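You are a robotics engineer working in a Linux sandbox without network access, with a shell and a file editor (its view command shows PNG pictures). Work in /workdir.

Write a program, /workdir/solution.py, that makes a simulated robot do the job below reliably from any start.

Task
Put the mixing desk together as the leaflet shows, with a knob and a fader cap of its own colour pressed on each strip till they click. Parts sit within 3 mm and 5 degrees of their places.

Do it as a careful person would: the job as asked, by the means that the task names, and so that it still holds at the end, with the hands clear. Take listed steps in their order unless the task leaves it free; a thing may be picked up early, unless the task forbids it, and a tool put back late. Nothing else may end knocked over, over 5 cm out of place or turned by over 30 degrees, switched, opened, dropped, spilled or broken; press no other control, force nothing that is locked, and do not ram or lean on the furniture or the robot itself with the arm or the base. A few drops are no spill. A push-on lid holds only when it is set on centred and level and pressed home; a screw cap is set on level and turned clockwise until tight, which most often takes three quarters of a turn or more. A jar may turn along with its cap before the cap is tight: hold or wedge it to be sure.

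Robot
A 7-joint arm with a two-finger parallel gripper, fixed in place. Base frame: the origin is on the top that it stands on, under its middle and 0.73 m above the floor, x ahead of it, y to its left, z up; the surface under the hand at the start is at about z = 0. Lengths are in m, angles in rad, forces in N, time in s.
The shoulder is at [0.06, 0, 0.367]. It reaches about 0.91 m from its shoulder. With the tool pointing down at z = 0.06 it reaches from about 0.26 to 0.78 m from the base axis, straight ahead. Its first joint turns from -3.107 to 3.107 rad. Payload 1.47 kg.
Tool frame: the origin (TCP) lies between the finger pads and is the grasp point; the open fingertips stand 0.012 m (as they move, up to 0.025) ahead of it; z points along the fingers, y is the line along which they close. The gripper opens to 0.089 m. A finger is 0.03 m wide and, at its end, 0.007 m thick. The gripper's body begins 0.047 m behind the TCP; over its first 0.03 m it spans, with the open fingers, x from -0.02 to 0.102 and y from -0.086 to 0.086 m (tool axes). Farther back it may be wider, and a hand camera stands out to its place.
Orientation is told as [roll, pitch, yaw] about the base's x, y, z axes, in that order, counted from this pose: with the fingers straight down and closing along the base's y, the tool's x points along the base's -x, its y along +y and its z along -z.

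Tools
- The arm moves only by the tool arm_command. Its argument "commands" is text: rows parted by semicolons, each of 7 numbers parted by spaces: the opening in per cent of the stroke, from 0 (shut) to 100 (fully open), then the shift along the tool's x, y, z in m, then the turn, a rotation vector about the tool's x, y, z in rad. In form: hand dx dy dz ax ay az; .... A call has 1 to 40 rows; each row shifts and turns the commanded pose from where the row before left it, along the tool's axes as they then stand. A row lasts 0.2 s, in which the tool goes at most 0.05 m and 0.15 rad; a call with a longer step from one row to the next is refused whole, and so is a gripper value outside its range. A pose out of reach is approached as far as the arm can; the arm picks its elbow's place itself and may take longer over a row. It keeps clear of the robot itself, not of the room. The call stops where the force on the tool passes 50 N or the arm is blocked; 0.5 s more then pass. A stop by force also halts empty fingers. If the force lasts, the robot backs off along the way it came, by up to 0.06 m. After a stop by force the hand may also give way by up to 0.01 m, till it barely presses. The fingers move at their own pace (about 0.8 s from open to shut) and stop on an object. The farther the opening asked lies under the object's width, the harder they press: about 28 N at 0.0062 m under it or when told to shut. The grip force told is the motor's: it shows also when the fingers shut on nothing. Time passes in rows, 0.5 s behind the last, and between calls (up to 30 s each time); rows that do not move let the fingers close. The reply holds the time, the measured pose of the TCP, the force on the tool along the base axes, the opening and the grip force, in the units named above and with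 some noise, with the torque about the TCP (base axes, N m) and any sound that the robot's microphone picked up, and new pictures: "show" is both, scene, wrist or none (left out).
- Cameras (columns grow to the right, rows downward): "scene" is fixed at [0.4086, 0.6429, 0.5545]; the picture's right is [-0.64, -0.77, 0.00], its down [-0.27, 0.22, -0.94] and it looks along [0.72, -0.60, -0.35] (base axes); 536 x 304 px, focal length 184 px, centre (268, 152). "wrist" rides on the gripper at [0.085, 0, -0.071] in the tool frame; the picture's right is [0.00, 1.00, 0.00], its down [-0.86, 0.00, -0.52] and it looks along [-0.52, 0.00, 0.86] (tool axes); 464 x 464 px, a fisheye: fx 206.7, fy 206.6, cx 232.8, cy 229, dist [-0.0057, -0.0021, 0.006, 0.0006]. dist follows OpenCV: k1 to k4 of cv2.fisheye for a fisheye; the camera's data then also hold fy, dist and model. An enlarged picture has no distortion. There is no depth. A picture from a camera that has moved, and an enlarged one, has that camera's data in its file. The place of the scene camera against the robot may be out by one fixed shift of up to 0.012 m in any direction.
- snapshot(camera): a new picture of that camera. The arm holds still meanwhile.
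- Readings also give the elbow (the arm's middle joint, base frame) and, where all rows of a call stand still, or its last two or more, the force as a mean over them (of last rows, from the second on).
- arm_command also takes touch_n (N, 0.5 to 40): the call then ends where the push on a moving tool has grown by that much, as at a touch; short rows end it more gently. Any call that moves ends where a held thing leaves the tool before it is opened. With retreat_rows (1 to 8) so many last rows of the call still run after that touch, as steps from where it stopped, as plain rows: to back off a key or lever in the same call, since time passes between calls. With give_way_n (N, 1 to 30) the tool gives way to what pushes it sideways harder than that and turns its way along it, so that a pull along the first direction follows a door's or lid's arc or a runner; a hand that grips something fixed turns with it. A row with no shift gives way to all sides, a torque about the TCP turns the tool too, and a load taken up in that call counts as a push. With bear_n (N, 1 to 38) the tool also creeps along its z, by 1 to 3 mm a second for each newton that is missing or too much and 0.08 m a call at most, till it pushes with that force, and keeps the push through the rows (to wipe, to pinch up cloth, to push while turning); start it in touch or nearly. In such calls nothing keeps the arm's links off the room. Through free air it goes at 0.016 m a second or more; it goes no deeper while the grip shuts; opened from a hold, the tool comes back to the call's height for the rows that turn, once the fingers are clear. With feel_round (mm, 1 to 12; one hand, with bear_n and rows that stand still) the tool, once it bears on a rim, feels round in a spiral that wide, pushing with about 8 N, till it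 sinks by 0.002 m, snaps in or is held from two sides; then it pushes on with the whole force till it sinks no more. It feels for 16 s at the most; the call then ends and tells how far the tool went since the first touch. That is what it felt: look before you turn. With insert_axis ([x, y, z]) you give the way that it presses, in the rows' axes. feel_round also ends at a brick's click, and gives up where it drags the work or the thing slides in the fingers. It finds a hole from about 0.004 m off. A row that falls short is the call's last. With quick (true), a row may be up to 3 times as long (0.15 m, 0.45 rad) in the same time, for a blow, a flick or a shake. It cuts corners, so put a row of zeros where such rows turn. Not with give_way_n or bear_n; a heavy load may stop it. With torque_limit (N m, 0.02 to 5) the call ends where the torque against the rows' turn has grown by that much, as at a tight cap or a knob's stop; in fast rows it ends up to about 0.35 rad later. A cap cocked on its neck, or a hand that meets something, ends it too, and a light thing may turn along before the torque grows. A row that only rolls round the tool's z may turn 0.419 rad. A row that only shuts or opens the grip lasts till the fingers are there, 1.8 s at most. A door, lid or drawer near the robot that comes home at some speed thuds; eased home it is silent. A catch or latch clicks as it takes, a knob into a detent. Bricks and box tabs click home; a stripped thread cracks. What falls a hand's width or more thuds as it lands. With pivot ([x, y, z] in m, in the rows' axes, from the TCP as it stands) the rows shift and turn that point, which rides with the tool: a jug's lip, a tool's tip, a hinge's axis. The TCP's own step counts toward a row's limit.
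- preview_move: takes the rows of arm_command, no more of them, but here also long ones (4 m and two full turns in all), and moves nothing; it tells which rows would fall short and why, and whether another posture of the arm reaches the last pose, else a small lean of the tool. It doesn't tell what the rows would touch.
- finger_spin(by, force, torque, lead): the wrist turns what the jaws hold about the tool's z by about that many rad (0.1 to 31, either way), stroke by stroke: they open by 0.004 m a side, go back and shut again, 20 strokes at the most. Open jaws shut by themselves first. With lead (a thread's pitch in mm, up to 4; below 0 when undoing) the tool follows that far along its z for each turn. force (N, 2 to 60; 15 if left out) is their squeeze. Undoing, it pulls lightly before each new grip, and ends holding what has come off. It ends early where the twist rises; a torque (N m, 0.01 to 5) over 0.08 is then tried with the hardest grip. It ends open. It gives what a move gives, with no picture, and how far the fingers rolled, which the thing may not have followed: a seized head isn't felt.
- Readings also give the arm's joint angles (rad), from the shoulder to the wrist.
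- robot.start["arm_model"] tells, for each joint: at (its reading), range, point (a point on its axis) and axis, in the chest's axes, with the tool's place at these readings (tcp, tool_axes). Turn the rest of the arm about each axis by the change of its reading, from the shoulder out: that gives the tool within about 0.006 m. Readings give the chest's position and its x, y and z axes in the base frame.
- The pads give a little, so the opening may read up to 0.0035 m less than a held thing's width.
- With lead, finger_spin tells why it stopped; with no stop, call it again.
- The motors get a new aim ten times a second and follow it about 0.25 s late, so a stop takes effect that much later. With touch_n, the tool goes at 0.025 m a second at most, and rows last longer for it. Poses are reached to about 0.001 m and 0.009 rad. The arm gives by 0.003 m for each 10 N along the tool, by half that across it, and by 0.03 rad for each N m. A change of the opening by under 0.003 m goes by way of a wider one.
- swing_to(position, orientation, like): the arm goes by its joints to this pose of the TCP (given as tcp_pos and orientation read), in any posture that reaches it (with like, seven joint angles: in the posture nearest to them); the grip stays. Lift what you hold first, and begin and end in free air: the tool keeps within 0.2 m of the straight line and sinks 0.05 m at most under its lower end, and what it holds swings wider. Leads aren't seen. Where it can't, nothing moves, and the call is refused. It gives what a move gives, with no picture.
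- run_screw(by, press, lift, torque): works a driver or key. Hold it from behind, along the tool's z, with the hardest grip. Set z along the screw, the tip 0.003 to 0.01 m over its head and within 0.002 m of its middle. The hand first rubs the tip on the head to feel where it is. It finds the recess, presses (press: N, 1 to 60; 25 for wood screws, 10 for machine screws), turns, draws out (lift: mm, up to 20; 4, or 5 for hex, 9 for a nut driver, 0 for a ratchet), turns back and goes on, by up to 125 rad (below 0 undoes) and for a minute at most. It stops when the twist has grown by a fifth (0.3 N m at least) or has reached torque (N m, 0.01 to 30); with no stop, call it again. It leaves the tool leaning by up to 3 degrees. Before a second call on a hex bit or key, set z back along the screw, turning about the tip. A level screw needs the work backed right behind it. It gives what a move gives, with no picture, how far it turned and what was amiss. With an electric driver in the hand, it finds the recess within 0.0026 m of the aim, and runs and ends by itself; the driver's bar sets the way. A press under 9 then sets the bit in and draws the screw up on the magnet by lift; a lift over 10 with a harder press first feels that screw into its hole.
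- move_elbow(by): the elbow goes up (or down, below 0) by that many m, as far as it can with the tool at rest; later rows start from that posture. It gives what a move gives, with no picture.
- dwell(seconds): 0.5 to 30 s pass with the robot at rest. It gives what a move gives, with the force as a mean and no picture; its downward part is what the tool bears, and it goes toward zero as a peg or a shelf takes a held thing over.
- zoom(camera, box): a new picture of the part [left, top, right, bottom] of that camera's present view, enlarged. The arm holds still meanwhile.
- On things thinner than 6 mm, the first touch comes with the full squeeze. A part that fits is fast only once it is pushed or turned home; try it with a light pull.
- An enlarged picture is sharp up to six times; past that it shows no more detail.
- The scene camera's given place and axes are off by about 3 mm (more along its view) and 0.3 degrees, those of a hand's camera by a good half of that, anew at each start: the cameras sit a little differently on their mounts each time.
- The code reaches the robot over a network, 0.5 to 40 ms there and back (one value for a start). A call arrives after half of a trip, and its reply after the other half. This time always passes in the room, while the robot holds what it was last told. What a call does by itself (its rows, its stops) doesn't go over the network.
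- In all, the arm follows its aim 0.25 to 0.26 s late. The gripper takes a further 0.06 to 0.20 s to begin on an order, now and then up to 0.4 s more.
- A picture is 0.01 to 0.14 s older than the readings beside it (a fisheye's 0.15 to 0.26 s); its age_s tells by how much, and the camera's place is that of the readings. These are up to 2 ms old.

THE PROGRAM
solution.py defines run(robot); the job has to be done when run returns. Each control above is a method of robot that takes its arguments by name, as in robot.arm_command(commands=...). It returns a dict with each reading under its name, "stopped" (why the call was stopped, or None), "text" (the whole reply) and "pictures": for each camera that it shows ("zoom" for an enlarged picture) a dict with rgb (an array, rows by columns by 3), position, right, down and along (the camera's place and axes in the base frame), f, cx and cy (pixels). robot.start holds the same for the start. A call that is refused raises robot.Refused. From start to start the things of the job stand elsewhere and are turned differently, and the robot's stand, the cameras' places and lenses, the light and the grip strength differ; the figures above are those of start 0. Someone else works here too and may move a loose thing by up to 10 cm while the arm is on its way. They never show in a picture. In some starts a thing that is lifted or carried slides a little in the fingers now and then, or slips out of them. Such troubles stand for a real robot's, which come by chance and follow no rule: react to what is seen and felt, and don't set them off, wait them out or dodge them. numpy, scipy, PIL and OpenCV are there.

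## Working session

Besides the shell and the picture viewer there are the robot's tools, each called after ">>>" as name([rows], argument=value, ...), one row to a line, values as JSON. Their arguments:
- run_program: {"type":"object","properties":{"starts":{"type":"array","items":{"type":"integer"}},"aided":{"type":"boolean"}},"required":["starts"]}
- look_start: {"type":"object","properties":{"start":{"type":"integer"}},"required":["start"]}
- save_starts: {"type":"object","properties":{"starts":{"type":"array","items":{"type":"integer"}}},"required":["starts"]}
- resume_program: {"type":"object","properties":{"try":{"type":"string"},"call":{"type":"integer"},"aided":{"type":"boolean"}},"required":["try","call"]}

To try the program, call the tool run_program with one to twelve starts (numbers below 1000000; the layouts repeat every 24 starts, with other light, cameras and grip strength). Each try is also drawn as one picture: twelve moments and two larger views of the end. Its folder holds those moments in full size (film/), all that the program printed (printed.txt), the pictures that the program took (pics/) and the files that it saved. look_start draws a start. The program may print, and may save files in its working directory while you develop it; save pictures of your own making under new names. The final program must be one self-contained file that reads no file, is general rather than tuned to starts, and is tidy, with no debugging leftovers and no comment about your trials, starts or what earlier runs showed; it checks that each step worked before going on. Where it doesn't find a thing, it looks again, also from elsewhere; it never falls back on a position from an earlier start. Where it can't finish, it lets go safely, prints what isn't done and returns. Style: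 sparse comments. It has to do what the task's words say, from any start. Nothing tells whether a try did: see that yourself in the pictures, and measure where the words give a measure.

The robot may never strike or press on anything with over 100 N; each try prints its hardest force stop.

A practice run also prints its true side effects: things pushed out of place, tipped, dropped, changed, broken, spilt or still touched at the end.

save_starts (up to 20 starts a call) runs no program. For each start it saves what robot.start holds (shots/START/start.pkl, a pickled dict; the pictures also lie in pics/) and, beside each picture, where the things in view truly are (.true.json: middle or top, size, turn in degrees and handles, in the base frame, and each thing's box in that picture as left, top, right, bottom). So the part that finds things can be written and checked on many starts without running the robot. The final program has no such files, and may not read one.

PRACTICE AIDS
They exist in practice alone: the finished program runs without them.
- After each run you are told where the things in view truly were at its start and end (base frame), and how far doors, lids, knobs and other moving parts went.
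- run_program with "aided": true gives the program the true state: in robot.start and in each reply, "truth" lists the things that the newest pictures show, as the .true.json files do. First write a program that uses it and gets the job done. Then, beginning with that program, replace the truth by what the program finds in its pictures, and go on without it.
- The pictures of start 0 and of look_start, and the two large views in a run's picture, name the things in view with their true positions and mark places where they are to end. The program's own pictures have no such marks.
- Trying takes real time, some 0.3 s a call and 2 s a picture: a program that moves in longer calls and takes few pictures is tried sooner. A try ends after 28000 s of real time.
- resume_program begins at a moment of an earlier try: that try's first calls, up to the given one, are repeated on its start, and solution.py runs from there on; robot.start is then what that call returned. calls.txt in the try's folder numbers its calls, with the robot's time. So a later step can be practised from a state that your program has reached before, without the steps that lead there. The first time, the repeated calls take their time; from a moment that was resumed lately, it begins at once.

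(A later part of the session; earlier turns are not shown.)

>>> run_program(starts=[2,9,13], aided=true)

```text
start 2: the program ran to its end; ended at 768 s after 538 calls; force stops 0; side effects: none; picture: runs/029_start2/film.png
truly, at the start (base frame, m): blue channel strip middle [0.505, -0.46, 0.032], turned 90.0 degrees; green channel strip middle [0.505, -0.375, 0.032], turned 90.0 degrees; yellow channel strip middle [0.505, 0.045, 0.032], turned 90.0 degrees; red channel strip middle [0.505, 0.13, 0.032], turned 90.0 degrees; yellow gain knob middle [0.662, -0.375, 0.02], turned 90.0 degrees; red gain knob middle [0.662, -0.435, 0.02], turned 90.0 degrees; blue gain knob middle [0.662, -0.255, 0.02], turned 90.0 degrees; green gain knob middle [0.662, -0.315, 0.02], turned 90.0 degrees; yellow fader cap middle [0.662, 0.105, 0.02], turned 90.0 degrees; red fader cap middle [0.662, 0.045, 0.02], turned 90.0 degrees; blue fader cap middle [0.662, -0.015, 0.02], turned 90.0 degrees; green fader cap middle [0.662, -0.075, 0.02], turned 90.0 degrees; mixing desk leaflet middle [0.325, -0.118, 0.14], turned 88.0 degrees; small mixing desk frame middle [0.53, -0.165, 0.028], turned 90.0 degrees; mixer kit board middle [0.55, -0.165, 0.006], turned 90.0 degrees
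truly, at the end (base frame, m): blue channel strip middle [0.531, -0.131, 0.044], turned 90.0 degrees; green channel strip middle [0.531, -0.065, 0.044], turned 90.0 degrees; yellow channel strip middle [0.531, -0.264, 0.044], turned 90.0 degrees; red channel strip middle [0.531, -0.197, 0.044], turned 90.0 degrees; yellow gain knob middle [0.493, -0.264, 0.065], turned 90.0 degrees; red gain knob middle [0.493, -0.198, 0.065], turned 91.0 degrees; blue gain knob middle [0.493, -0.132, 0.065], turned 90.0 degrees; green gain knob middle [0.493, -0.066, 0.065], turned 90.0 degrees; yellow fader cap middle [0.565, -0.263, 0.065], turned 89.0 degrees; red fader cap middle [0.565, -0.197, 0.065], turned 91.0 degrees; blue fader cap middle [0.565, -0.131, 0.065], turned 90.0 degrees; green fader cap middle [0.565, -0.065, 0.065], turned 89.0 degrees; small mixing desk frame middle [0.531, -0.165, 0.028], turned 90.0 degrees; mixer kit board middle [0.55, -0.165, 0.006], turned 90.0 degrees; mixing desk leaflet middle [0.307, -0.122, 0.139], turned 87.0 degrees
truly, parts that move: cable reeler crank turns from 0 (shut) to 360 (open) degrees: 0 at the start, 0 to 0 on the way, 0 at the end; cable reeler supply drum turns from 0 (shut) to 360 (open) degrees: 0 at the start, 0 to 0 on the way, 0 at the end
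DROP yellow strip 0.52 [-11.  48.  62.] 89.0 0
Trouble: staged drop
Trouble: the yellow strip had fallen
DROP blue strip 0.72 [ -7. -64.  77.] 88.0 0
Trouble: staged drop
Trouble: the blue strip had fallen
DROP red knob 0.32 [  78. -195.   20.] 90.0 0
Trouble: staged drop
DROP red fader cap 0.45 [ 97. 100.  19.] 90.0 90
Trouble: staged drop
Trouble: the red fader cap had fallen
Trouble: the red fader cap had fallen
The mixing desk is complete.

start 9: the program ran to its end; ended at 678 s after 500 calls; force stops 0; side effects: none; picture: runs/029_start9/film.png
truly, at the start (base frame, m): blue channel strip middle [0.505, -0.46, 0.032], turned 90.0 degrees; green channel strip middle [0.505, -0.375, 0.032], turned 90.0 degrees; yellow channel strip middle [0.505, 0.045, 0.032], turned 90.0 degrees; red channel strip middle [0.505, 0.13, 0.032], turned 90.0 degrees; yellow gain knob middle [0.662, -0.375, 0.02], turned 90.0 degrees; red gain knob middle [0.662, -0.435, 0.02], turned 90.0 degrees; blue gain knob middle [0.662, -0.255, 0.02], turned 90.0 degrees; green gain knob middle [0.662, -0.315, 0.02], turned 90.0 degrees; yellow fader cap middle [0.662, 0.105, 0.02], turned 90.0 degrees; red fader cap middle [0.662, 0.045, 0.02], turned 90.0 degrees; blue fader cap middle [0.662, -0.015, 0.02], turned 90.0 degrees; green fader cap middle [0.662, -0.075, 0.02], turned 90.0 degrees; mixing desk leaflet middle [0.281, -0.105, 0.133], turned 92.0 degrees; small mixing desk frame middle [0.53, -0.165, 0.028], turned 90.0 degrees
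truly, at the end (base frame, m): blue channel strip middle [0.53, -0.132, 0.044], turned 90.0 degrees; green channel strip middle [0.531, -0.067, 0.044], turned 90.0 degrees; yellow channel strip middle [0.531, -0.265, 0.044], turned 90.0 degrees; red channel strip middle [0.531, -0.197, 0.044], turned 90.0 degrees; yellow gain knob middle [0.493, -0.264, 0.065], turned 90.0 degrees; red gain knob middle [0.493, -0.197, 0.065], turned 90.0 degrees; blue gain knob middle [0.492, -0.133, 0.065], turned 89.0 degrees; green gain knob middle [0.493, -0.067, 0.065], turned 90.0 degrees; yellow fader cap middle [0.565, -0.265, 0.065], turned 90.0 degrees; red fader cap middle [0.565, -0.197, 0.065], turned 89.0 degrees; blue fader cap middle [0.564, -0.132, 0.065], turned 90.0 degrees; green fader cap middle [0.565, -0.067, 0.065], turned 90.0 degrees; small mixing desk frame middle [0.53, -0.165, 0.028], turned 90.0 degrees; mixer kit board middle [0.55, -0.165, 0.006], turned 90.0 degrees; mixing desk leaflet middle [0.281, -0.105, 0.133], turned 92.0 degrees
DROP yellow strip 0.82 [ 11. -31.  60.] 87.0 17
Trouble: staged drop
Trouble: the yellow strip had fallen
Trouble: a move fell short (stopped in row 4: the held thing left the tool; the commanded pose is now the measured one)
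DROP blue knob 0.27 [ 87. -58.  50.] 90.0 0
Trouble: staged drop
Trouble: the blue knob had fallen
DROP red fader cap 0.73 [61. 31. 65.] 94.0 0
Trouble: staged drop
Trouble: the red fader cap had fallen
The mixing desk is complete.

start 13: the program crashed; ended at 256 s after 193 calls; force stops 0; side effects: none; picture: runs/029_start13/film.png
truly, at the start (base frame, m): blue channel strip middle [0.505, -0.46, 0.032], turned 90.0 degrees; green channel strip middle [0.505, -0.375, 0.032], turned 90.0 degrees; yellow channel strip middle [0.505, 0.045, 0.032], turned 90.0 degrees; red channel strip middle [0.505, 0.13, 0.032], turned 90.0 degrees; yellow gain knob middle [0.662, -0.375, 0.02], turned 90.0 degrees; red gain knob middle [0.662, -0.435, 0.02], turned 90.0 degrees; blue gain knob middle [0.662, -0.255, 0.02], turned 90.0 degrees; green gain knob middle [0.662, -0.315, 0.02], turned 90.0 degrees; yellow fader cap middle [0.662, 0.105, 0.02], turned 90.0 degrees; red fader cap middle [0.662, 0.045, 0.02], turned 90.0 degrees; blue fader cap middle [0.662, -0.015, 0.02], turned 90.0 degrees; green fader cap middle [0.662, -0.075, 0.02], turned 90.0 degrees; small mixing desk frame middle [0.53, -0.165, 0.028], turned 90.0 degrees; mixing desk leaflet middle [0.233, -0.252, 0.133], turned 89.0 degrees; mixer kit board middle [0.55, -0.165, 0.006], turned 90.0 degrees
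truly, at the end (base frame, m): blue channel strip middle [0.531, -0.133, 0.044], turned 90.0 degrees; green channel strip middle [0.524, -0.058, 0.054], turned -180.0 degrees; yellow channel strip middle [0.53, -0.265, 0.044], turned 90.0 degrees; red channel strip middle [0.531, -0.197, 0.044], turned 90.0 degrees; yellow gain knob middle [0.662, -0.375, 0.02], turned 90.0 degrees; red gain knob middle [0.662, -0.435, 0.02], turned 90.0 degrees; blue gain knob middle [0.662, -0.255, 0.02], turned 90.0 degrees; green gain knob middle [0.662, -0.315, 0.02], turned 90.0 degrees; yellow fader cap middle [0.662, 0.105, 0.02], turned 90.0 degrees; red fader cap middle [0.662, 0.045, 0.02], turned 90.0 degrees; blue fader cap middle [0.662, -0.015, 0.02], turned 90.0 degrees; green fader cap middle [0.662, -0.075, 0.02], turned 90.0 degrees; small mixing desk frame middle [0.53, -0.165, 0.028], turned 90.0 degrees; mixer kit board middle [0.55, -0.165, 0.006], turned 90.0 degrees; mixing desk leaflet middle [0.233, -0.252, 0.133], turned 89.0 degrees
truly, parts that move: cable reeler crank turns from 0 (shut) to 360 (open) degrees: 0 at the start, 0 to 0 on the way, 0 at the end
DROP blue strip 0.76 [ -9. -62.  75.] 90.0 28
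Trouble: staged drop
Trouble: the blue strip had fallen
DROP green strip 0.81 [ -6. 108.  54.] -180.0 90
Trouble: staged drop
Traceback (most recent call last):
  File "solution.py", line 1335, in run
    try: _run(REC)
         ~~~~^^^^^
  File "solution.py", line 1270, in run
    Job(robot).run()
    ~~~~~~~~~~~~~~^^
  File "solution.py", line 1261, in run
    self.install(part, colour)
    ~~~~~~~~~~~~^^^^^^^^^^^^^^
  File "solution.py", line 1241, in install
    T = self.find(part, colour)
  File "solution.py", line 948, in find
    if aside is not None and any(self.rescue(part, colour, near) for near in strays):
                             ~~~^^^^^^^^^^^^^^^^^^^^^^^^^^^^^^^^^^^^^^^^^^^^^^^^^^^^
  File "solution.py", line 948, in <genexpr>
    if aside is not None and any(self.rescue(part, colour, near) for near in strays):
                                 ~~~~~~~~~~~^^^^^^^^^^^^^^^^^^^^
  File "solution.py", line 1024, in rescue
    grasp, tips = self.plan_rescue(part, T, facing)
                  ~~~~~~~~~~~~~~~~^^^^^^^^^^^^^^^^^
  File "solution.py", line 994, in plan_rescue
    return grasp, [pose(turn=(50 * DEG * facing[1], 0, 0))] * (part is STRIP and facing[2] < 0.7)
                  ~~~~~~~~~~~~~~~~~~~~~~~~~~~~~~~~~~~~~~~~~~^~~~~~~~~~~~~~~~~~~~~~~~~~~~~~~~~~~~~
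TypeError: can't multiply sequence by non-int of type 'numpy.bool'
```

```bash
cd /workdir && cat mk.sh && wc -l src/*.py && cat src/d_job.py
```

```text
#!/bin/bash
# mk.sh job-file [final]
cd /workdir
if [ "$2" = final ]; then cat src/a_model.py src/b_vision.py src/c_arm.py $1 | grep -v '#DEV' > solution.py
else cat src/a_model.py src/b_vision.py src/c_arm.py $1 src/z_dev.py > solution.py; fi
python3 -m py_compile solution.py
   151 src/a_model.py
   389 src/b_vision.py
   122 src/c_arm.py
   610 src/d_job.py
   210 src/old_job.py
    21 src/stage1.py
   634 src/tmp.py
    23 src/x1.py
     7 src/x2.py
    19 src/x3.py
    45 src/x4.py
    11 src/x5.py
    24 src/x6.py
    29 src/x7.py
    40 src/z_dev.py
  2335 total


# ---------------------------------------------------------------- grasps

Thing = namedtuple('Thing', 'colour part pose low high')
Grasp = namedtuple('Grasp', 'yaw lean along width depth')
FINGER = 15 * MM
LOOK_ABOVE = 45 * MM


def tool_for(part, T, grasp):
    """The tool's pose on the top of an upright part; the fingers lean to the part's front."""
    lead, lean = finger_lead(part.width), grasp.lean * DEG
    tool = turned(pose(), grasp.yaw) @ pose((grasp.along * MM, 0, 0), (0, -lean, 0)) @ DOWN \
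        @ shift(x=10 * MM * np.sin(lean), z=7 * MM - lead)
    lowest = apply(tool, [(-FINGER, 0, lead), (FINGER, 0, lead)])[:, 2].min()
    return T @ shift(z=-grasp.depth - lowest) @ tool


def breadth(part, yaw):
    """The part's width between fingers that are turned by this yaw."""
    return np.ptp(part.hull[:, :2] @ (-np.sin(yaw * DEG), np.cos(yaw * DEG)))


def grasps_of(part):
    """The ways to grip an upright part, each with what counts against it."""
    yaws, depth = ((0,), 11.5) if part is STRIP else (range(-90, 91, 15), 13.5)
    offsets = (0, -15, 15, -30, 30, -40, 40) if part is STRIP else (0,)
    return [(abs(yaw) / 40 + (part is CAP) * abs(wrap(yaw, 90)) / 6 + abs(along) / 12 - play / 10,
             Grasp(yaw, lean, along, breadth(part, yaw) + play * MM, depth * MM))
            for yaw, lean, along, play in product(yaws, range(-20, 50, 5), offsets, (20, 14, 9))]


def rough_grasps(part, facing):
    """The same for a part whose pose is known only roughly; a deep, wide grip is the better."""
    yaws, offsets = ((0,), (0, -20, 20)) if part is STRIP else (range(-90, 91, 15), (0, -7, 7))
    return [(abs(wrap(yaw, 90)) / 30 + abs(along) / 8 - depth / 2 - play / 5,
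             Grasp(yaw, lean, along, part.width + play * MM, depth * MM))
            for yaw, lean, along, play, depth in product(yaws, range(-15, 50, 15), offsets, (24, 14), (3, 6, 10, 15))
            if abs(facing / DEG + yaw) < 120]


def centred(held):
    return shift(y=-held[1, 3]) @ held


def hand_points(tool, width):
    lead = finger_lead(width)
    fingers = [(x, side * (width / 2 + out * MM), lead - up * MM)
               for x, side, (out, up) in product(np.linspace(-FINGER, FINGER, 5), (-1, 1),
                                                 ((0, 0), (7, 0), (11, 7), (15, 14), (19, 21), (23, 28)))]
    between = product(np.linspace(-FINGER, FINGER, 5), np.linspace(-width / 2, width / 2, 7), [lead])
    body = product(np.linspace(-0.02, 0.102, 7), np.linspace(-1, 1, 9) * (width / 2 + 0.042), [-0.047])
    return apply(tool, [*fingers, *between, *body])


def clearance(points, things):
    """How far each point is from the nearest thing, up to 3 cm."""
    gaps = np.full(len(points), 0.03)
    for thing in things:
        local = apply(inv(thing.pose), points)
        gaps = np.minimum(gaps, np.maximum(thing.low - local, local - thing.high).max(1))
    return gaps


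# ---------------------------------------------------------------- the job

class Job:
    def __init__(self, robot):
        self.robot, self.arm = robot, Arm(robot)
        self.frame, self.order = None, []
        self.loose, self.placed = [], {}
        self.in_hand, self.blocked = None, set()

    def covers(self):
        return [(PARTS[name], self.frame @ T) for (name, _), T in self.placed.items()]

    def obstacles(self):
        things = [*self.loose, Thing(None, FRAME, self.frame, FRAME.low, FRAME.high)]
        post = np.array([4 * MM, 5 * MM, POST_HEIGHT])
        for (name, colour), T in self.placed.items():
            part, T = PARTS[name], self.frame @ T
            things.append(Thing(colour, part, T, part.low, part.high))
            things += [Thing(None, None, T @ shift(x), -post, post) for x in POSTS.values() if part is STRIP]
        return things

    def hover(self, T, z, yaw=0):
        """Bring the empty hand over a place, or as near to it as the arm reaches."""
        goal = turned(flat((*T[:2, 3], z), heading(self.frame)), yaw) @ DOWN
        inward = (self.arm.shoulder - goal[:3, 3]) * (0.01, 0.01, 0)
        while not self.arm.reaches(goal):
            goal = pose(inward) @ goal
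        self.arm.width = STROKE
        self.arm.travel(goal)

    def lookout(self, aside=0.0):
        self.hover(self.frame @ shift(0.02, aside), LOOKOUT)
        return self.arm.look()

    def balance(self, view):
        """Take the grey board in front of the frame as neutral."""
        points = apply(self.frame, [(0.11, y, -FRAME.height) for y in np.arange(-0.3, 0.3, 0.01)])
        uv = view.project(points).astype(int).clip(0, len(view.rgb) - 1)
        grey = np.median(view.picture['rgb'][uv[:, 1], uv[:, 0]], 0) + 1.0
        self.arm.gains = grey.mean() / grey

    def measure_frame(self):
        """Refine the frame's pose from the lookout; tells whether it is there."""
        view = self.lookout()
        spotted = spot_frame(view)
        if spotted is not None and gap(spotted, self.frame) > 6 * MM:
            self.frame = spotted
        self.balance(view)
        view = self.arm.zoom(apply(self.frame, FRAME.hull))
        found = best_fit([view], FRAME, around(self.frame), LEVEL, covers=self.covers())
        log('frame', show(found.pose), found.score)  #DEV
        self.frame = flat((*found.pose[:2, 3], BOARD + FRAME.height), heading(found.pose))
        return found.score > 0.5

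    def find_frame(self, view):
        self.frame = spot_frame(view)
        return self.frame is not None and self.measure_frame()

    def calibrate_camera(self):
        views = []
        for z, yaw in ((LOOKOUT, 0), (0.15, -60), (0.15, 60), (0.13, 0)):
            self.arm.go(turned(at_height(self.frame, z), yaw) @ DOWN)
            views.append(self.arm.zoom(apply(self.frame, FRAME.hull)))
        self.arm.mount, self.frame = calibrate(views, self.frame)
        log('mount', self.arm.mount / UNITS, show(self.frame))  #DEV

    def read_leaflet(self):
        arm = self.arm
        for aside, pitch in product((0, -0.15, 0.15), (0, 0.45)):
            arm.go(self.frame @ pose((0, aside, LOOKOUT - self.frame[2, 3]), (0, pitch, 0)) @ DOWN)
            view = arm.look()
            rows = leaflet_rows(view)
            if rows:
                pixels = np.vstack([row[1] for row in rows])
                rows += leaflet_rows(arm.zoom(view.eye[:3, 3] + 0.3 * view.rays(pixels)))
            orders = [row[0] for row in rows]
            log('leaflet', [''.join(c[0] for c in o) for o in orders])  #DEV
            for order in orders:
                if orders.count(order) >= max(2, 0.7 * len(orders)):
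                    self.order = order
                    return True
        return False

    def get_ready(self):
        """Find the frame and read the leaflet; a leaflet that has fallen over is stood up first."""
        arm = self.arm
        angles = list(0.6 * bearing(arm.tcp) + np.array([0, -0.6, 0.6, -1.2, 1.2]))
        for _ in range(8):
            try:
                view = arm.swing(angles.pop(0))
                if self.find_frame(view) and self.read_leaflet():
                    return
                easel = self.find_easel(view)
                if easel is not None:
                    angles.insert(0, bearing(easel))
                    self.stand_up(easel)
            except (Trouble, self.robot.Refused) as trouble:
                print(f'Trouble: {trouble}')
                self.let_go()
            if not angles:
                break
        raise Trouble('the frame and a readable leaflet were not found')

    # ------------------------------------------------------------ a fallen leaflet

    def find_easel(self, view):
        """The pose of the leaflet's easel, if it lies on its face."""
        angle = bearing(spot_easel([view]) @ shift(0.15))
        views = [self.arm.swing(angle + turn) for turn in (0.22, -0.22)]
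        found = fit(views, EASEL, spot_easel(views), LYING, reach=20 * MM)
        log('easel', show(found.pose), found.score, [is_blank(view, found.pose) for view in views])  #DEV
        if found.score > 0.55 and any(is_blank(view, found.pose) for view in views):
            return found.pose

    def way_up(self, easel):
        """A bare place for the easel, and the tool's poses from gripping its foot to setting it there."""
        arm, views = self.arm, []
        for side in (-0.08, 0.08):
            arm.go(flat((0, 0, ALOFT), bearing(easel)) @ shift(0.32, side) @ DOWN)
            views.append(arm.look())
        arm.swing(bearing(easel))
        rim = pose(RIM * MM, (0, -90 * DEG - FOLD, 0)) @ shift(z=14 * MM)
        grips = sorted((turned(rim, 90), turned(rim, -90)), key=lambda grip: -(easel @ grip)[0, 0])
        for spot, grip in product(bare_spots(views, easel)[:15], grips):
            poses = [easel, shift(z=0.11) @ easel, flat(apply(easel, (0.12, 0, 0.11)), heading(spot)) @ shift(-0.12)]
            poses += [spot @ pose((0, 0, z), (0, slope * DEG + FOLD - np.pi, 0))
                      for slope, z in ((75, 0.12), (38, 0.03), (38, -0.015))]
            path = [easel @ grip @ shift(z=-0.09)] + [T @ grip for T in poses]
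            log('spot', show(spot))  #DEV
            if arm.can_follow(path + [pose(spot[:3, 0] * -0.085) @ at_height(path[-1], 0.045)]):
                return spot, path
        raise Trouble('there is no place to stand the leaflet')

    def stand_up(self, easel):
        """Lift the easel off the kit by its foot, set its fold down and let the foot sink to the table."""
        arm = self.arm
        spot, (above, tool, *carried, landed) = self.way_up(easel)
        arm.width = 0.06
        arm.go(above)
        if not arm.lower(tool, spare=8 * MM):
            raise Trouble('the hand met something on its way to the leaflet')
        arm.grip(0)
        self.in_hand = (arm.tcp, 0.06)
        for goal in carried:
            if not arm.holds():
                raise Trouble('the leaflet is not in the fingers')
            arm.go(goal, step=0.02)
        arm.feel(landed, 3)
        arm.grip(0.03)
        self.in_hand = None
        back = spot[:3, 0] * -0.043
        arm.go(pose(back) @ at_height(arm.tcp, 0.045), step=6 * MM)
        arm.go(pose(back) @ arm.tcp, step=4 * MM)
        arm.go(at_height(arm.tcp, ALOFT + 0.06))
        arm.width = STROKE

    # ------------------------------------------------------------ finding parts

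    def survey(self, aside=0.0):
        """List the patches of colour that two lookouts place low beside the frame or on it."""
        views = [self.lookout(aside + side) for side in (-0.06, 0.06)]
        strips, self.loose = [thing for thing in self.loose if thing.part is STRIP], []
        for colour in COLOURS:
            for T, size in patches(views, colour):
                x, y, z = apply(inv(self.frame), T[:3, 3])
                top = 0.11 if x > -0.1 else 0.047
                taken = colour in self.order and ('strip', colour) in self.placed \
                    and gap(self.frame @ self.placed['strip', colour], T) < 0.04
                if T[2, 3] < top and np.hypot(x, y) < 0.5 and not taken:
                    half = np.maximum(np.append(size / 2, 0), 12 * MM)
                    part = STRIP if size[0] > 70 * MM else None
                    self.loose.append(Thing(colour, part, T, -half - (0, 0, 0.03), half))
                    log('lead', colour, np.array([x, y, T[2, 3], *size]) * 1e3)  #DEV
        seen = [thing.colour for thing in self.loose if thing.part is STRIP]
        self.loose += [thing for thing in strips if thing.colour not in seen]
        self.loose.sort(key=lambda thing: thing.pose[2, 3] > 0.047)

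    def measure(self, part, guesses, slack=LEVEL, view=None):
        view = view or self.arm.zoom(apply(guesses[0], part.hull * 1.3))
        return best_fit([view], part, guesses, slack, outline=part is not STRIP)

    def identify(self, thing):
        """Look at a patch from above and tell which part it is and how it stands."""
        self.hover(thing.pose, HIGH)
        half = thing.high + (0.025, 0.025, 0)
        view = self.arm.zoom(apply(thing.pose, list(product(*zip(-half, half)))))
        best = (0.6, None)
        for part in (STRIP,) if thing.part is STRIP else (KNOB, CAP):
            prints = [view.footprint(blob, BOARD + part.height - 8 * MM) for blob in view.blobs(thing.colour, 300)]
            prints = [T for T, size in prints if 0.6 < size[0] / max(part.high - part.low) < 1.7]
            if not prints:
                continue
            T = at_height(min(prints, key=lambda T: gap(T, thing.pose)), BOARD + part.height)
            ahead = flat(T[:3, 3], heading(self.frame))
            guesses = {'strip': [T, turned(T, 180)], 'knob': [ahead],
                       'fader cap': [turned(ahead, a) for a in (0, 22, -22, 45, -45, 68, -68, 90)]}[part.name]
            found = self.measure(part, around(*guesses), view=view)
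            log('cand', part.name, show(T)[:2], show(found.pose), round(found.score, 2), tru(thing.colour, part))  #DEV
            if found.score > best[0] and fit([view], part, found.pose, LEVEL, reach=MM).score > 0.5:
                best = (found.score, Thing(thing.colour, part, found.pose, part.low, part.high))
            if best[0] > 0.85:
                break
        return best[1]

    def find(self, part, colour):
        """The pose of a part that stands on the board; one that has fallen is rescued first."""
        for aside in (None, 0.0, -0.15, 0.15):
            if aside is not None:
                self.survey(aside)
            strays = [] if part is STRIP else [self.base_of(part, colour)[1]]
            for thing in list(self.loose):
                if thing.colour == colour and (thing.part is part or (thing.part is None and part is not STRIP)):
                    self.loose = [other for other in self.loose if other is not thing]
                    known = self.identify(thing)
                    if known and known.part is part:
                        return known.pose
                    if known:
                        self.loose.append(known)
                    else:
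                        strays.insert(0, thing.pose)
            if aside is not None and any(self.rescue(part, colour, near) for near in strays):
                raise Trouble(f'the {colour} {part.name} had fallen')
        return None

    # ------------------------------------------------------------ fallen parts
< truncated lines 314-349 >
...         grasp = Grasp(0, -20, 5, 0.04, T[2, 3] - BOARD - 4 * MM)
            tool = tool_for(part, T, grasp)
            if self.arm.reaches(at_height(tool, HIGH)) \
                    and clearance(hand_points(tool, grasp.width), self.obstacles()).min() > 3 * MM:
                return grasp, [turned(pose(), yaw) @ pose(turn=(0, -70 * DEG, 0)) for yaw in (-90, 90)]
        grasp, _ = self.best_grasp(part, T, rough_grasps(part, heading(T)), False)
        return grasp, [pose(turn=(50 * DEG * facing[1], 0, 0))] * (part is STRIP and facing[2] < 0.7)

    def spare_place(self, part, grasp, tips):
        """The tool's pose for setting a part down on a free piece of the board, tipped if there is room."""
        hand = tool_for(part, pose(), grasp)
        wrist = apply(hand, list(product((-0.05, 0.1), (-0.06, 0, 0.06), (-0.1, -0.15))))
        hull = np.vstack([hand_points(hand, grasp.width), wrist])
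        ground = np.array(list(product(np.linspace(-1, 1, 9), (-1, 0, 1), [0]))) * (part.high + 0.015)
        things, options = self.obstacles(), []
        for x, y in product(np.arange(-0.04, 0.1, 0.02), np.arange(-0.33, 0.34, 0.015)):
            spot = at_height(self.frame @ shift(x, y), BOARD + 5 * MM)
            for gain, tip in [(0, pose())] + [(0.025, tip) for tip in tips]:
                T = spot @ shift(z=part.height - 22 * MM - apply(tip, hull)[:, 2].min()) @ tip
                points = np.vstack([apply(T, hull), apply(spot, ground)])
                room = min(clearance(points, things).min(), 0.38 - abs(apply(inv(self.frame), points)[:, 1]).max())
                if self.arm.reaches(at_height(T @ hand, HIGH)):
                    options.append((room + gain - 0.02 * np.hypot(*T[:2, 3]), T @ hand))
        log('spare', max(option[0] for option in options))  #DEV
        return max(options, key=lambda option: option[0])[1]

    def rescue(self, part, colour, near):
        """Bring a fallen part to a free place, turning it towards upright; tells whether one was there."""
        arm = self.arm
        T, facing = self.locate(part, colour, near)
        if T is None or np.any(abs(apply(inv(self.frame), T[:3, 3])[:2] - (0.07, 0)) > (0.22, 0.42)):
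            return False
        _, at, offset = self.base_of(part, colour)
        if part is not STRIP and np.hypot(*(T - at @ offset)[:2, 3]) < 4 * MM:
            self.push_home(part, colour, at @ offset)
            return True
        grasp, tips = self.plan_rescue(part, T, facing)
        above, tool = (tool_for(part, T @ shift(z=z), grasp) for z in (0.025, -2 * MM))
        down = self.spare_place(part, grasp, tips)
        log('rescue', show(T), np.array(facing), grasp, len(tips), show(down))  #DEV
        arm.width = grasp.width
        arm.travel(at_height(above, HIGH))
        if not (arm.lower(above) and arm.lower(tool, spare=12 * MM)):
            raise Trouble(f'the hand met something on its way to the fallen {colour} {part.name}')
        if arm.stopped:
            arm.move(shift(z=1.5 * MM) @ arm.tcp)
        arm.grip(0)
        self.in_hand = (arm.tcp, grasp.width)
        if arm.opening > part.width / 2:
            arm.feel(shift(z=0.03) @ arm.tcp, 7)
        if arm.opening < part.width / 2 or arm.stopped:
            raise Trouble(f'the fallen {colour} {part.name} did not come away')
        arm.travel(flat((*(tool + down)[:2, 3] / 2, HIGH - 0.03), heading(self.frame)) @ DOWN, step=0.025)
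        arm.go(at_height(down, HIGH - 0.03), step=0.025)
        arm.go(shift(z=0.045) @ down)
        arm.feel(shift(z=-0.015) @ down, 3)
        arm.grip(arm.opening + 14 * MM)
        self.in_hand = None
        arm.move(arm.tcp @ shift(z=-0.04), step=0.01)
        return True

    # ------------------------------------------------------------ picking

    def outreach(self, points):
        return np.linalg.norm((points - self.frame[:3, 3])[..., :2], axis=-1).max()

    def best_grasp(self, part, T, grasps, wary):
        """The plainest grasp within reach that leaves the hand room, and that room.

        A wary hand also keeps close to the middle of the kit."""
        things, options = self.obstacles(), []
        for cost, grasp in grasps:
            tool = tool_for(part, T, grasp)
            if self.arm.reaches(tool) and self.arm.reaches(at_height(tool, HIGH)):
                points = hand_points(tool, grasp.width)
                room = min(clearance(points, things).min(), points[:, 2].min() - BOARD + 2 * MM)
                cost += abs(grasp.lean) / 10 + max(0, 4 - room / MM) + wary * self.outreach(points) / (5 * MM)
                options.append((cost, grasp, room))
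        if not options:
            raise Trouble(f'the {part.name} is out of reach')
        log('grasp', min(options))  #DEV
        return min(options)[1:]

    def free_strip(self, T, wary):
        """Take a strip by its fader post and draw it to where there is more room."""
        arm, things = self.arm, self.obstacles()
        body = list(product(np.linspace(-0.066, 0.066, 12), (-0.022, 0, 0.022), [-0.022]))

        def room(way):
            return clearance(apply(pose(way) @ T, body), things).min()

        ways = [size * np.array([np.cos(a), np.sin(a), 0])
                for size, a in product((0, 0.02, 0.04), np.arange(12) * 30 * DEG)]
        least = min(room(ways[0]), 3 * MM) - MM
        way = max((way for way in ways if all(room(way * k / 3) > least for k in (1, 2, 3))),
                  key=lambda way: room(way) - (0.1 + wary) * self.outreach(T[:3, 3] + way))
        pinches = [(abs(yaw) / 90, Grasp(yaw, lean, 0, 24 * MM, -1.5 * MM))
                   for yaw, lean in product((0, -90, 90), (0, -15, 15, 30))]
        post = T @ shift(POSTS[CAP.name])
        grasp, _ = self.best_grasp(STRIP, post, pinches, wary)
        tool = tool_for(STRIP, post, grasp)
        arm.width = grasp.width
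        arm.travel(at_height(tool, HIGH))
        log('free', way, show(tool))  #DEV
        if arm.lower(shift(z=15 * MM) @ tool) and arm.lower(tool, spare=2 * MM):
            arm.grip(0)
            arm.move(shift(z=1.5 * MM) @ pose(way) @ arm.tcp, step=5 * MM, touch_n=10)
            arm.grip(grasp.width)

    def pick(self, part, colour, T):
        """Grip the part and return its pose in the tool's frame."""
        arm, wary = self.arm, (part.name, colour) in self.blocked
        grasp, room = self.best_grasp(part, T, grasps_of(part), wary and part is not STRIP)
        tool = tool_for(part, T, grasp)
        if part is STRIP and room < -2 * MM:
            self.free_strip(T, wary)
            raise Trouble(f'the {colour} strip was hemmed in')
        arm.width = grasp.width
        arm.travel(at_height(tool, HIGH))
        arm.lower(shift(z=LOOK_ABOVE) @ tool)
        found = self.measure(part, around(T))
        log('close', show(found.pose), found.score, tru(colour, part))  #DEV
        if found.score < 0.6:
            raise Trouble(f'the {colour} {part.name} is no longer where it was')
        T = found.pose
        tool = tool_for(part, T, grasp)
        if not arm.lower(tool, spare=4 * MM):
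            wary = room > 4 * MM and arm.tcp[2, 3] > tool[2, 3] + 15 * MM
            if wary:
                self.blocked.add((part.name, colour))
            if part is STRIP:
                self.free_strip(T, wary)
            raise Trouble(f'the hand met something on its way to the {colour} {part.name}')
        if not arm.stopped:
            arm.trim(tool, 0.8 * MM)
        arm.grip(0)
        if not breadth(part, 90 * round(grasp.yaw / 90)) - 4 * MM < arm.opening < breadth(part, grasp.yaw) + 4 * MM:
            arm.grip(grasp.width)
            raise Trouble(f'the grip missed the {colour} {part.name}')
        self.in_hand = (arm.tcp, grasp.width)
        guesses = [T, turned(T, wrap(grasp.yaw, 90))] if part is CAP else [T]
        found = self.measure(part, [arm.tcp @ centred(inv(arm.tcp) @ guess) for guess in guesses])
        log('gripped', show(inv(T) @ found.pose), found.score, show(DOWN @ inv(arm.tcp) @ found.pose), tru(colour, part))  #DEV
        if found.score < 0.45:
            raise Trouble(f'the {colour} {part.name} sits badly in the fingers')
        return centred(inv(arm.tcp) @ found.pose)

    def let_go(self):
        """Put a held part back where it was taken, and lift the hand clear."""
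        arm = self.arm
        if arm.holds() and self.in_hand:
            tool, width = self.in_hand
            if gap(arm.tcp, tool) > 0.02:
                arm.move(at_height(arm.tcp, max(arm.tcp[2, 3], tool[2, 3] + 0.1)))
                arm.move(shift(z=0.1) @ tool)
            arm.feel(shift(z=-3 * MM) @ tool)
            arm.grip(width)
        self.in_hand = None
        arm.move(at_height(arm.tcp, max(arm.tcp[2, 3], HIGH)))

    # ------------------------------------------------------------ fitting

    def base_of(self, part, colour):
        """What the part goes on, that thing's pose, and the part's place on it."""
        if part is STRIP:
            return FRAME, self.frame, shift(0, SLOTS[self.order.index(colour)] * MM, STRIP_SEAT)
        return STRIP, self.frame @ self.placed['strip', colour], shift(POSTS[part.name], 0, part.height)

    def aim(self, part, colour, held):
        """Measure the held part and its place in one picture."""
        arm = self.arm
        base, at, offset = self.base_of(part, colour)
        area = product((-0.03, 0.09), (-0.03, 0.03)) if part is STRIP else product((-0.02, 0.06), (-0.02, 0.02))
        ground = apply(at @ at_height(offset, 0), [(x, y, 0) for x, y in area])
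        view = arm.zoom(np.vstack([apply(arm.tcp @ held, part.hull), ground]))
        guesses = [shift(z=-drop * MM) @ arm.tcp @ held for drop in (0, 3, 6, 9, -3)]
        if part is STRIP:
            own = best_fit([view], part, guesses, SWUNG)
        else:
            own = best_fit([view], part, guesses, SLID, good=0.88)
        covers = [(part, own.pose)] + [cover for cover in self.covers() if cover[0] is not base]
        under = best_fit([view], base, around(at), LEVEL, covers=covers)
        log('aim', show(inv(arm.tcp @ held) @ own.pose), round(own.score, 2), show(under.pose), round(under.score, 2), tru(colour, part), 'est', show(own.pose)[:3])  #DEV
        if own.score < 0.5:
            raise Trouble(f'the {colour} {part.name} has shifted in the fingers')
        if under.score < 0.5:
            raise Trouble(f'the {base.name} is no longer where it was')
        return inv(arm.tcp) @ own.pose, under.pose @ offset

    def press(self, part, goal, insist):
        """Feel the way down to the goal; tells whether the part went home."""
        arm = self.arm

        def home():
            log('felt', (arm.tcp[:3, 3] - goal[:3, 3]) * 1e3, arm.sounds, (arm.stopped or '')[:90])  #DEV
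            return arm.tcp[2, 3] < goal[2, 3] + 2 * MM if part is STRIP else 'snap' in arm.sounds

        arm.sounds = ''
        arm.feel(shift(z=-3 * MM) @ goal, 4, step=2 * MM)
        if insist and not home() and arm.holds():
            arm.wiggle(6 if part is STRIP else 13)
        return home() and arm.holds()

    def put(self, part, colour, held):
        arm = self.arm
        _, at, offset = self.base_of(part, colour)
        place = at @ offset
        depth = STRIP.height - STRIP_SEAT if part is STRIP else POST_HEIGHT
        arm.travel(at_height(place, CLEAR + part.height) @ inv(held), step=0.025)
        held, place = self.aim(part, colour, held)
        for attempt, x in enumerate((0, 0, 0.8, -0.8, 0) if part is STRIP else (-0.4, 0, 2.5, -2.5)):
            arm.go(shift(z=depth + 3 * MM) @ place @ inv(held), step=0.015)
            held, place = self.aim(part, colour, held)
            goal = place @ shift(x * MM) @ inv(held)
            arm.go(shift(z=depth + 1.5 * MM) @ goal, rest=1)
            arm.trim(shift(z=depth + 1.5 * MM) @ goal)
            if self.press(part, goal, insist=part is not STRIP or attempt > 3):
                break
        else:
            raise Trouble(f'the {colour} {part.name} did not go home')
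        arm.grip(arm.opening + (11 if part is STRIP else 18) * MM)
        self.in_hand = None
        self.check(part, colour, place)

    def push_home(self, part, colour, place):
        """Press on a part that has fallen onto its own post."""
        arm, tool = self.arm, tool_for(part, place, Grasp(0, 0, 0, 0, 3 * MM))
        arm.width, arm.sounds = 0, ''
        arm.travel(at_height(tool, HIGH))
        arm.go(shift(z=0.02) @ tool)
        arm.feel(shift(z=-5 * MM) @ tool, 13, step=2 * MM)
        arm.width = 0.04
        self.check(part, colour, place)

    def check(self, part, colour, place):
        """Lift the open hand, and note the part as fitted if it is seen in its place."""
        arm = self.arm
        arm.go(shift(z=LOOK_ABOVE) @ arm.tcp)
        found = fit([arm.zoom(apply(place, part.hull * 1.3))], part, place,
                    LEVEL * (1, 1, 5, 1, 1, 1) if part is STRIP else LEVEL)
        log('placed', show(found.pose), found.score, show(inv(place) @ found.pose), arm.sounds, tru(colour, part))  #DEV
        if found.score < 0.6 or gap(found.pose, place) > 6 * MM or found.pose[2, 3] > place[2, 3] + 2.5 * MM \
                or 'pop' in arm.sounds:
            raise Trouble(f'the {colour} {part.name} did not stay in its place')
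        self.placed[part.name, colour] = inv(self.frame) @ found.pose

    def install(self, part, colour):
        for attempt in range(6):
            try:
                if attempt:
                    self.arm.swing(bearing(self.frame))
                    self.measure_frame()
                    self.survey()
                T = self.find(part, colour)
                if T is None:
                    print(f'Trouble: the {colour} {part.name} was not found')
                    return
                self.put(part, colour, self.pick(part, colour, T))
            except (Trouble, self.robot.Refused) as trouble:
                print(f'Trouble: {trouble}')
                log('TROUBLE', trouble, tru(colour, part))  #DEV
                self.arm.look()  #DEV
                self.let_go()
            if (part.name, colour) in self.placed:
                return

    def run(self):
        self.get_ready()
        self.calibrate_camera()
        STAGE(self)  #DEV
        for part, _, colour in product((STRIP, KNOB, CAP), range(2), self.order):
            if (part.name, colour) not in self.placed and (part is STRIP or ('strip', colour) in self.placed):
                log('=====', colour, part.name)  #DEV
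                self.install(part, colour)
        self.lookout()
        missing = [f'{colour} {name}' for name, colour in product(PARTS, self.order)
                   if (name, colour) not in self.placed]
        print('Not fitted: ' + ', '.join(missing) if missing else 'The mixing desk is complete.')


def run(robot):
    try:
        Job(robot).run()
    except (Trouble, robot.Refused) as trouble:
        print(f'The mixing desk is not assembled: {trouble}')
```

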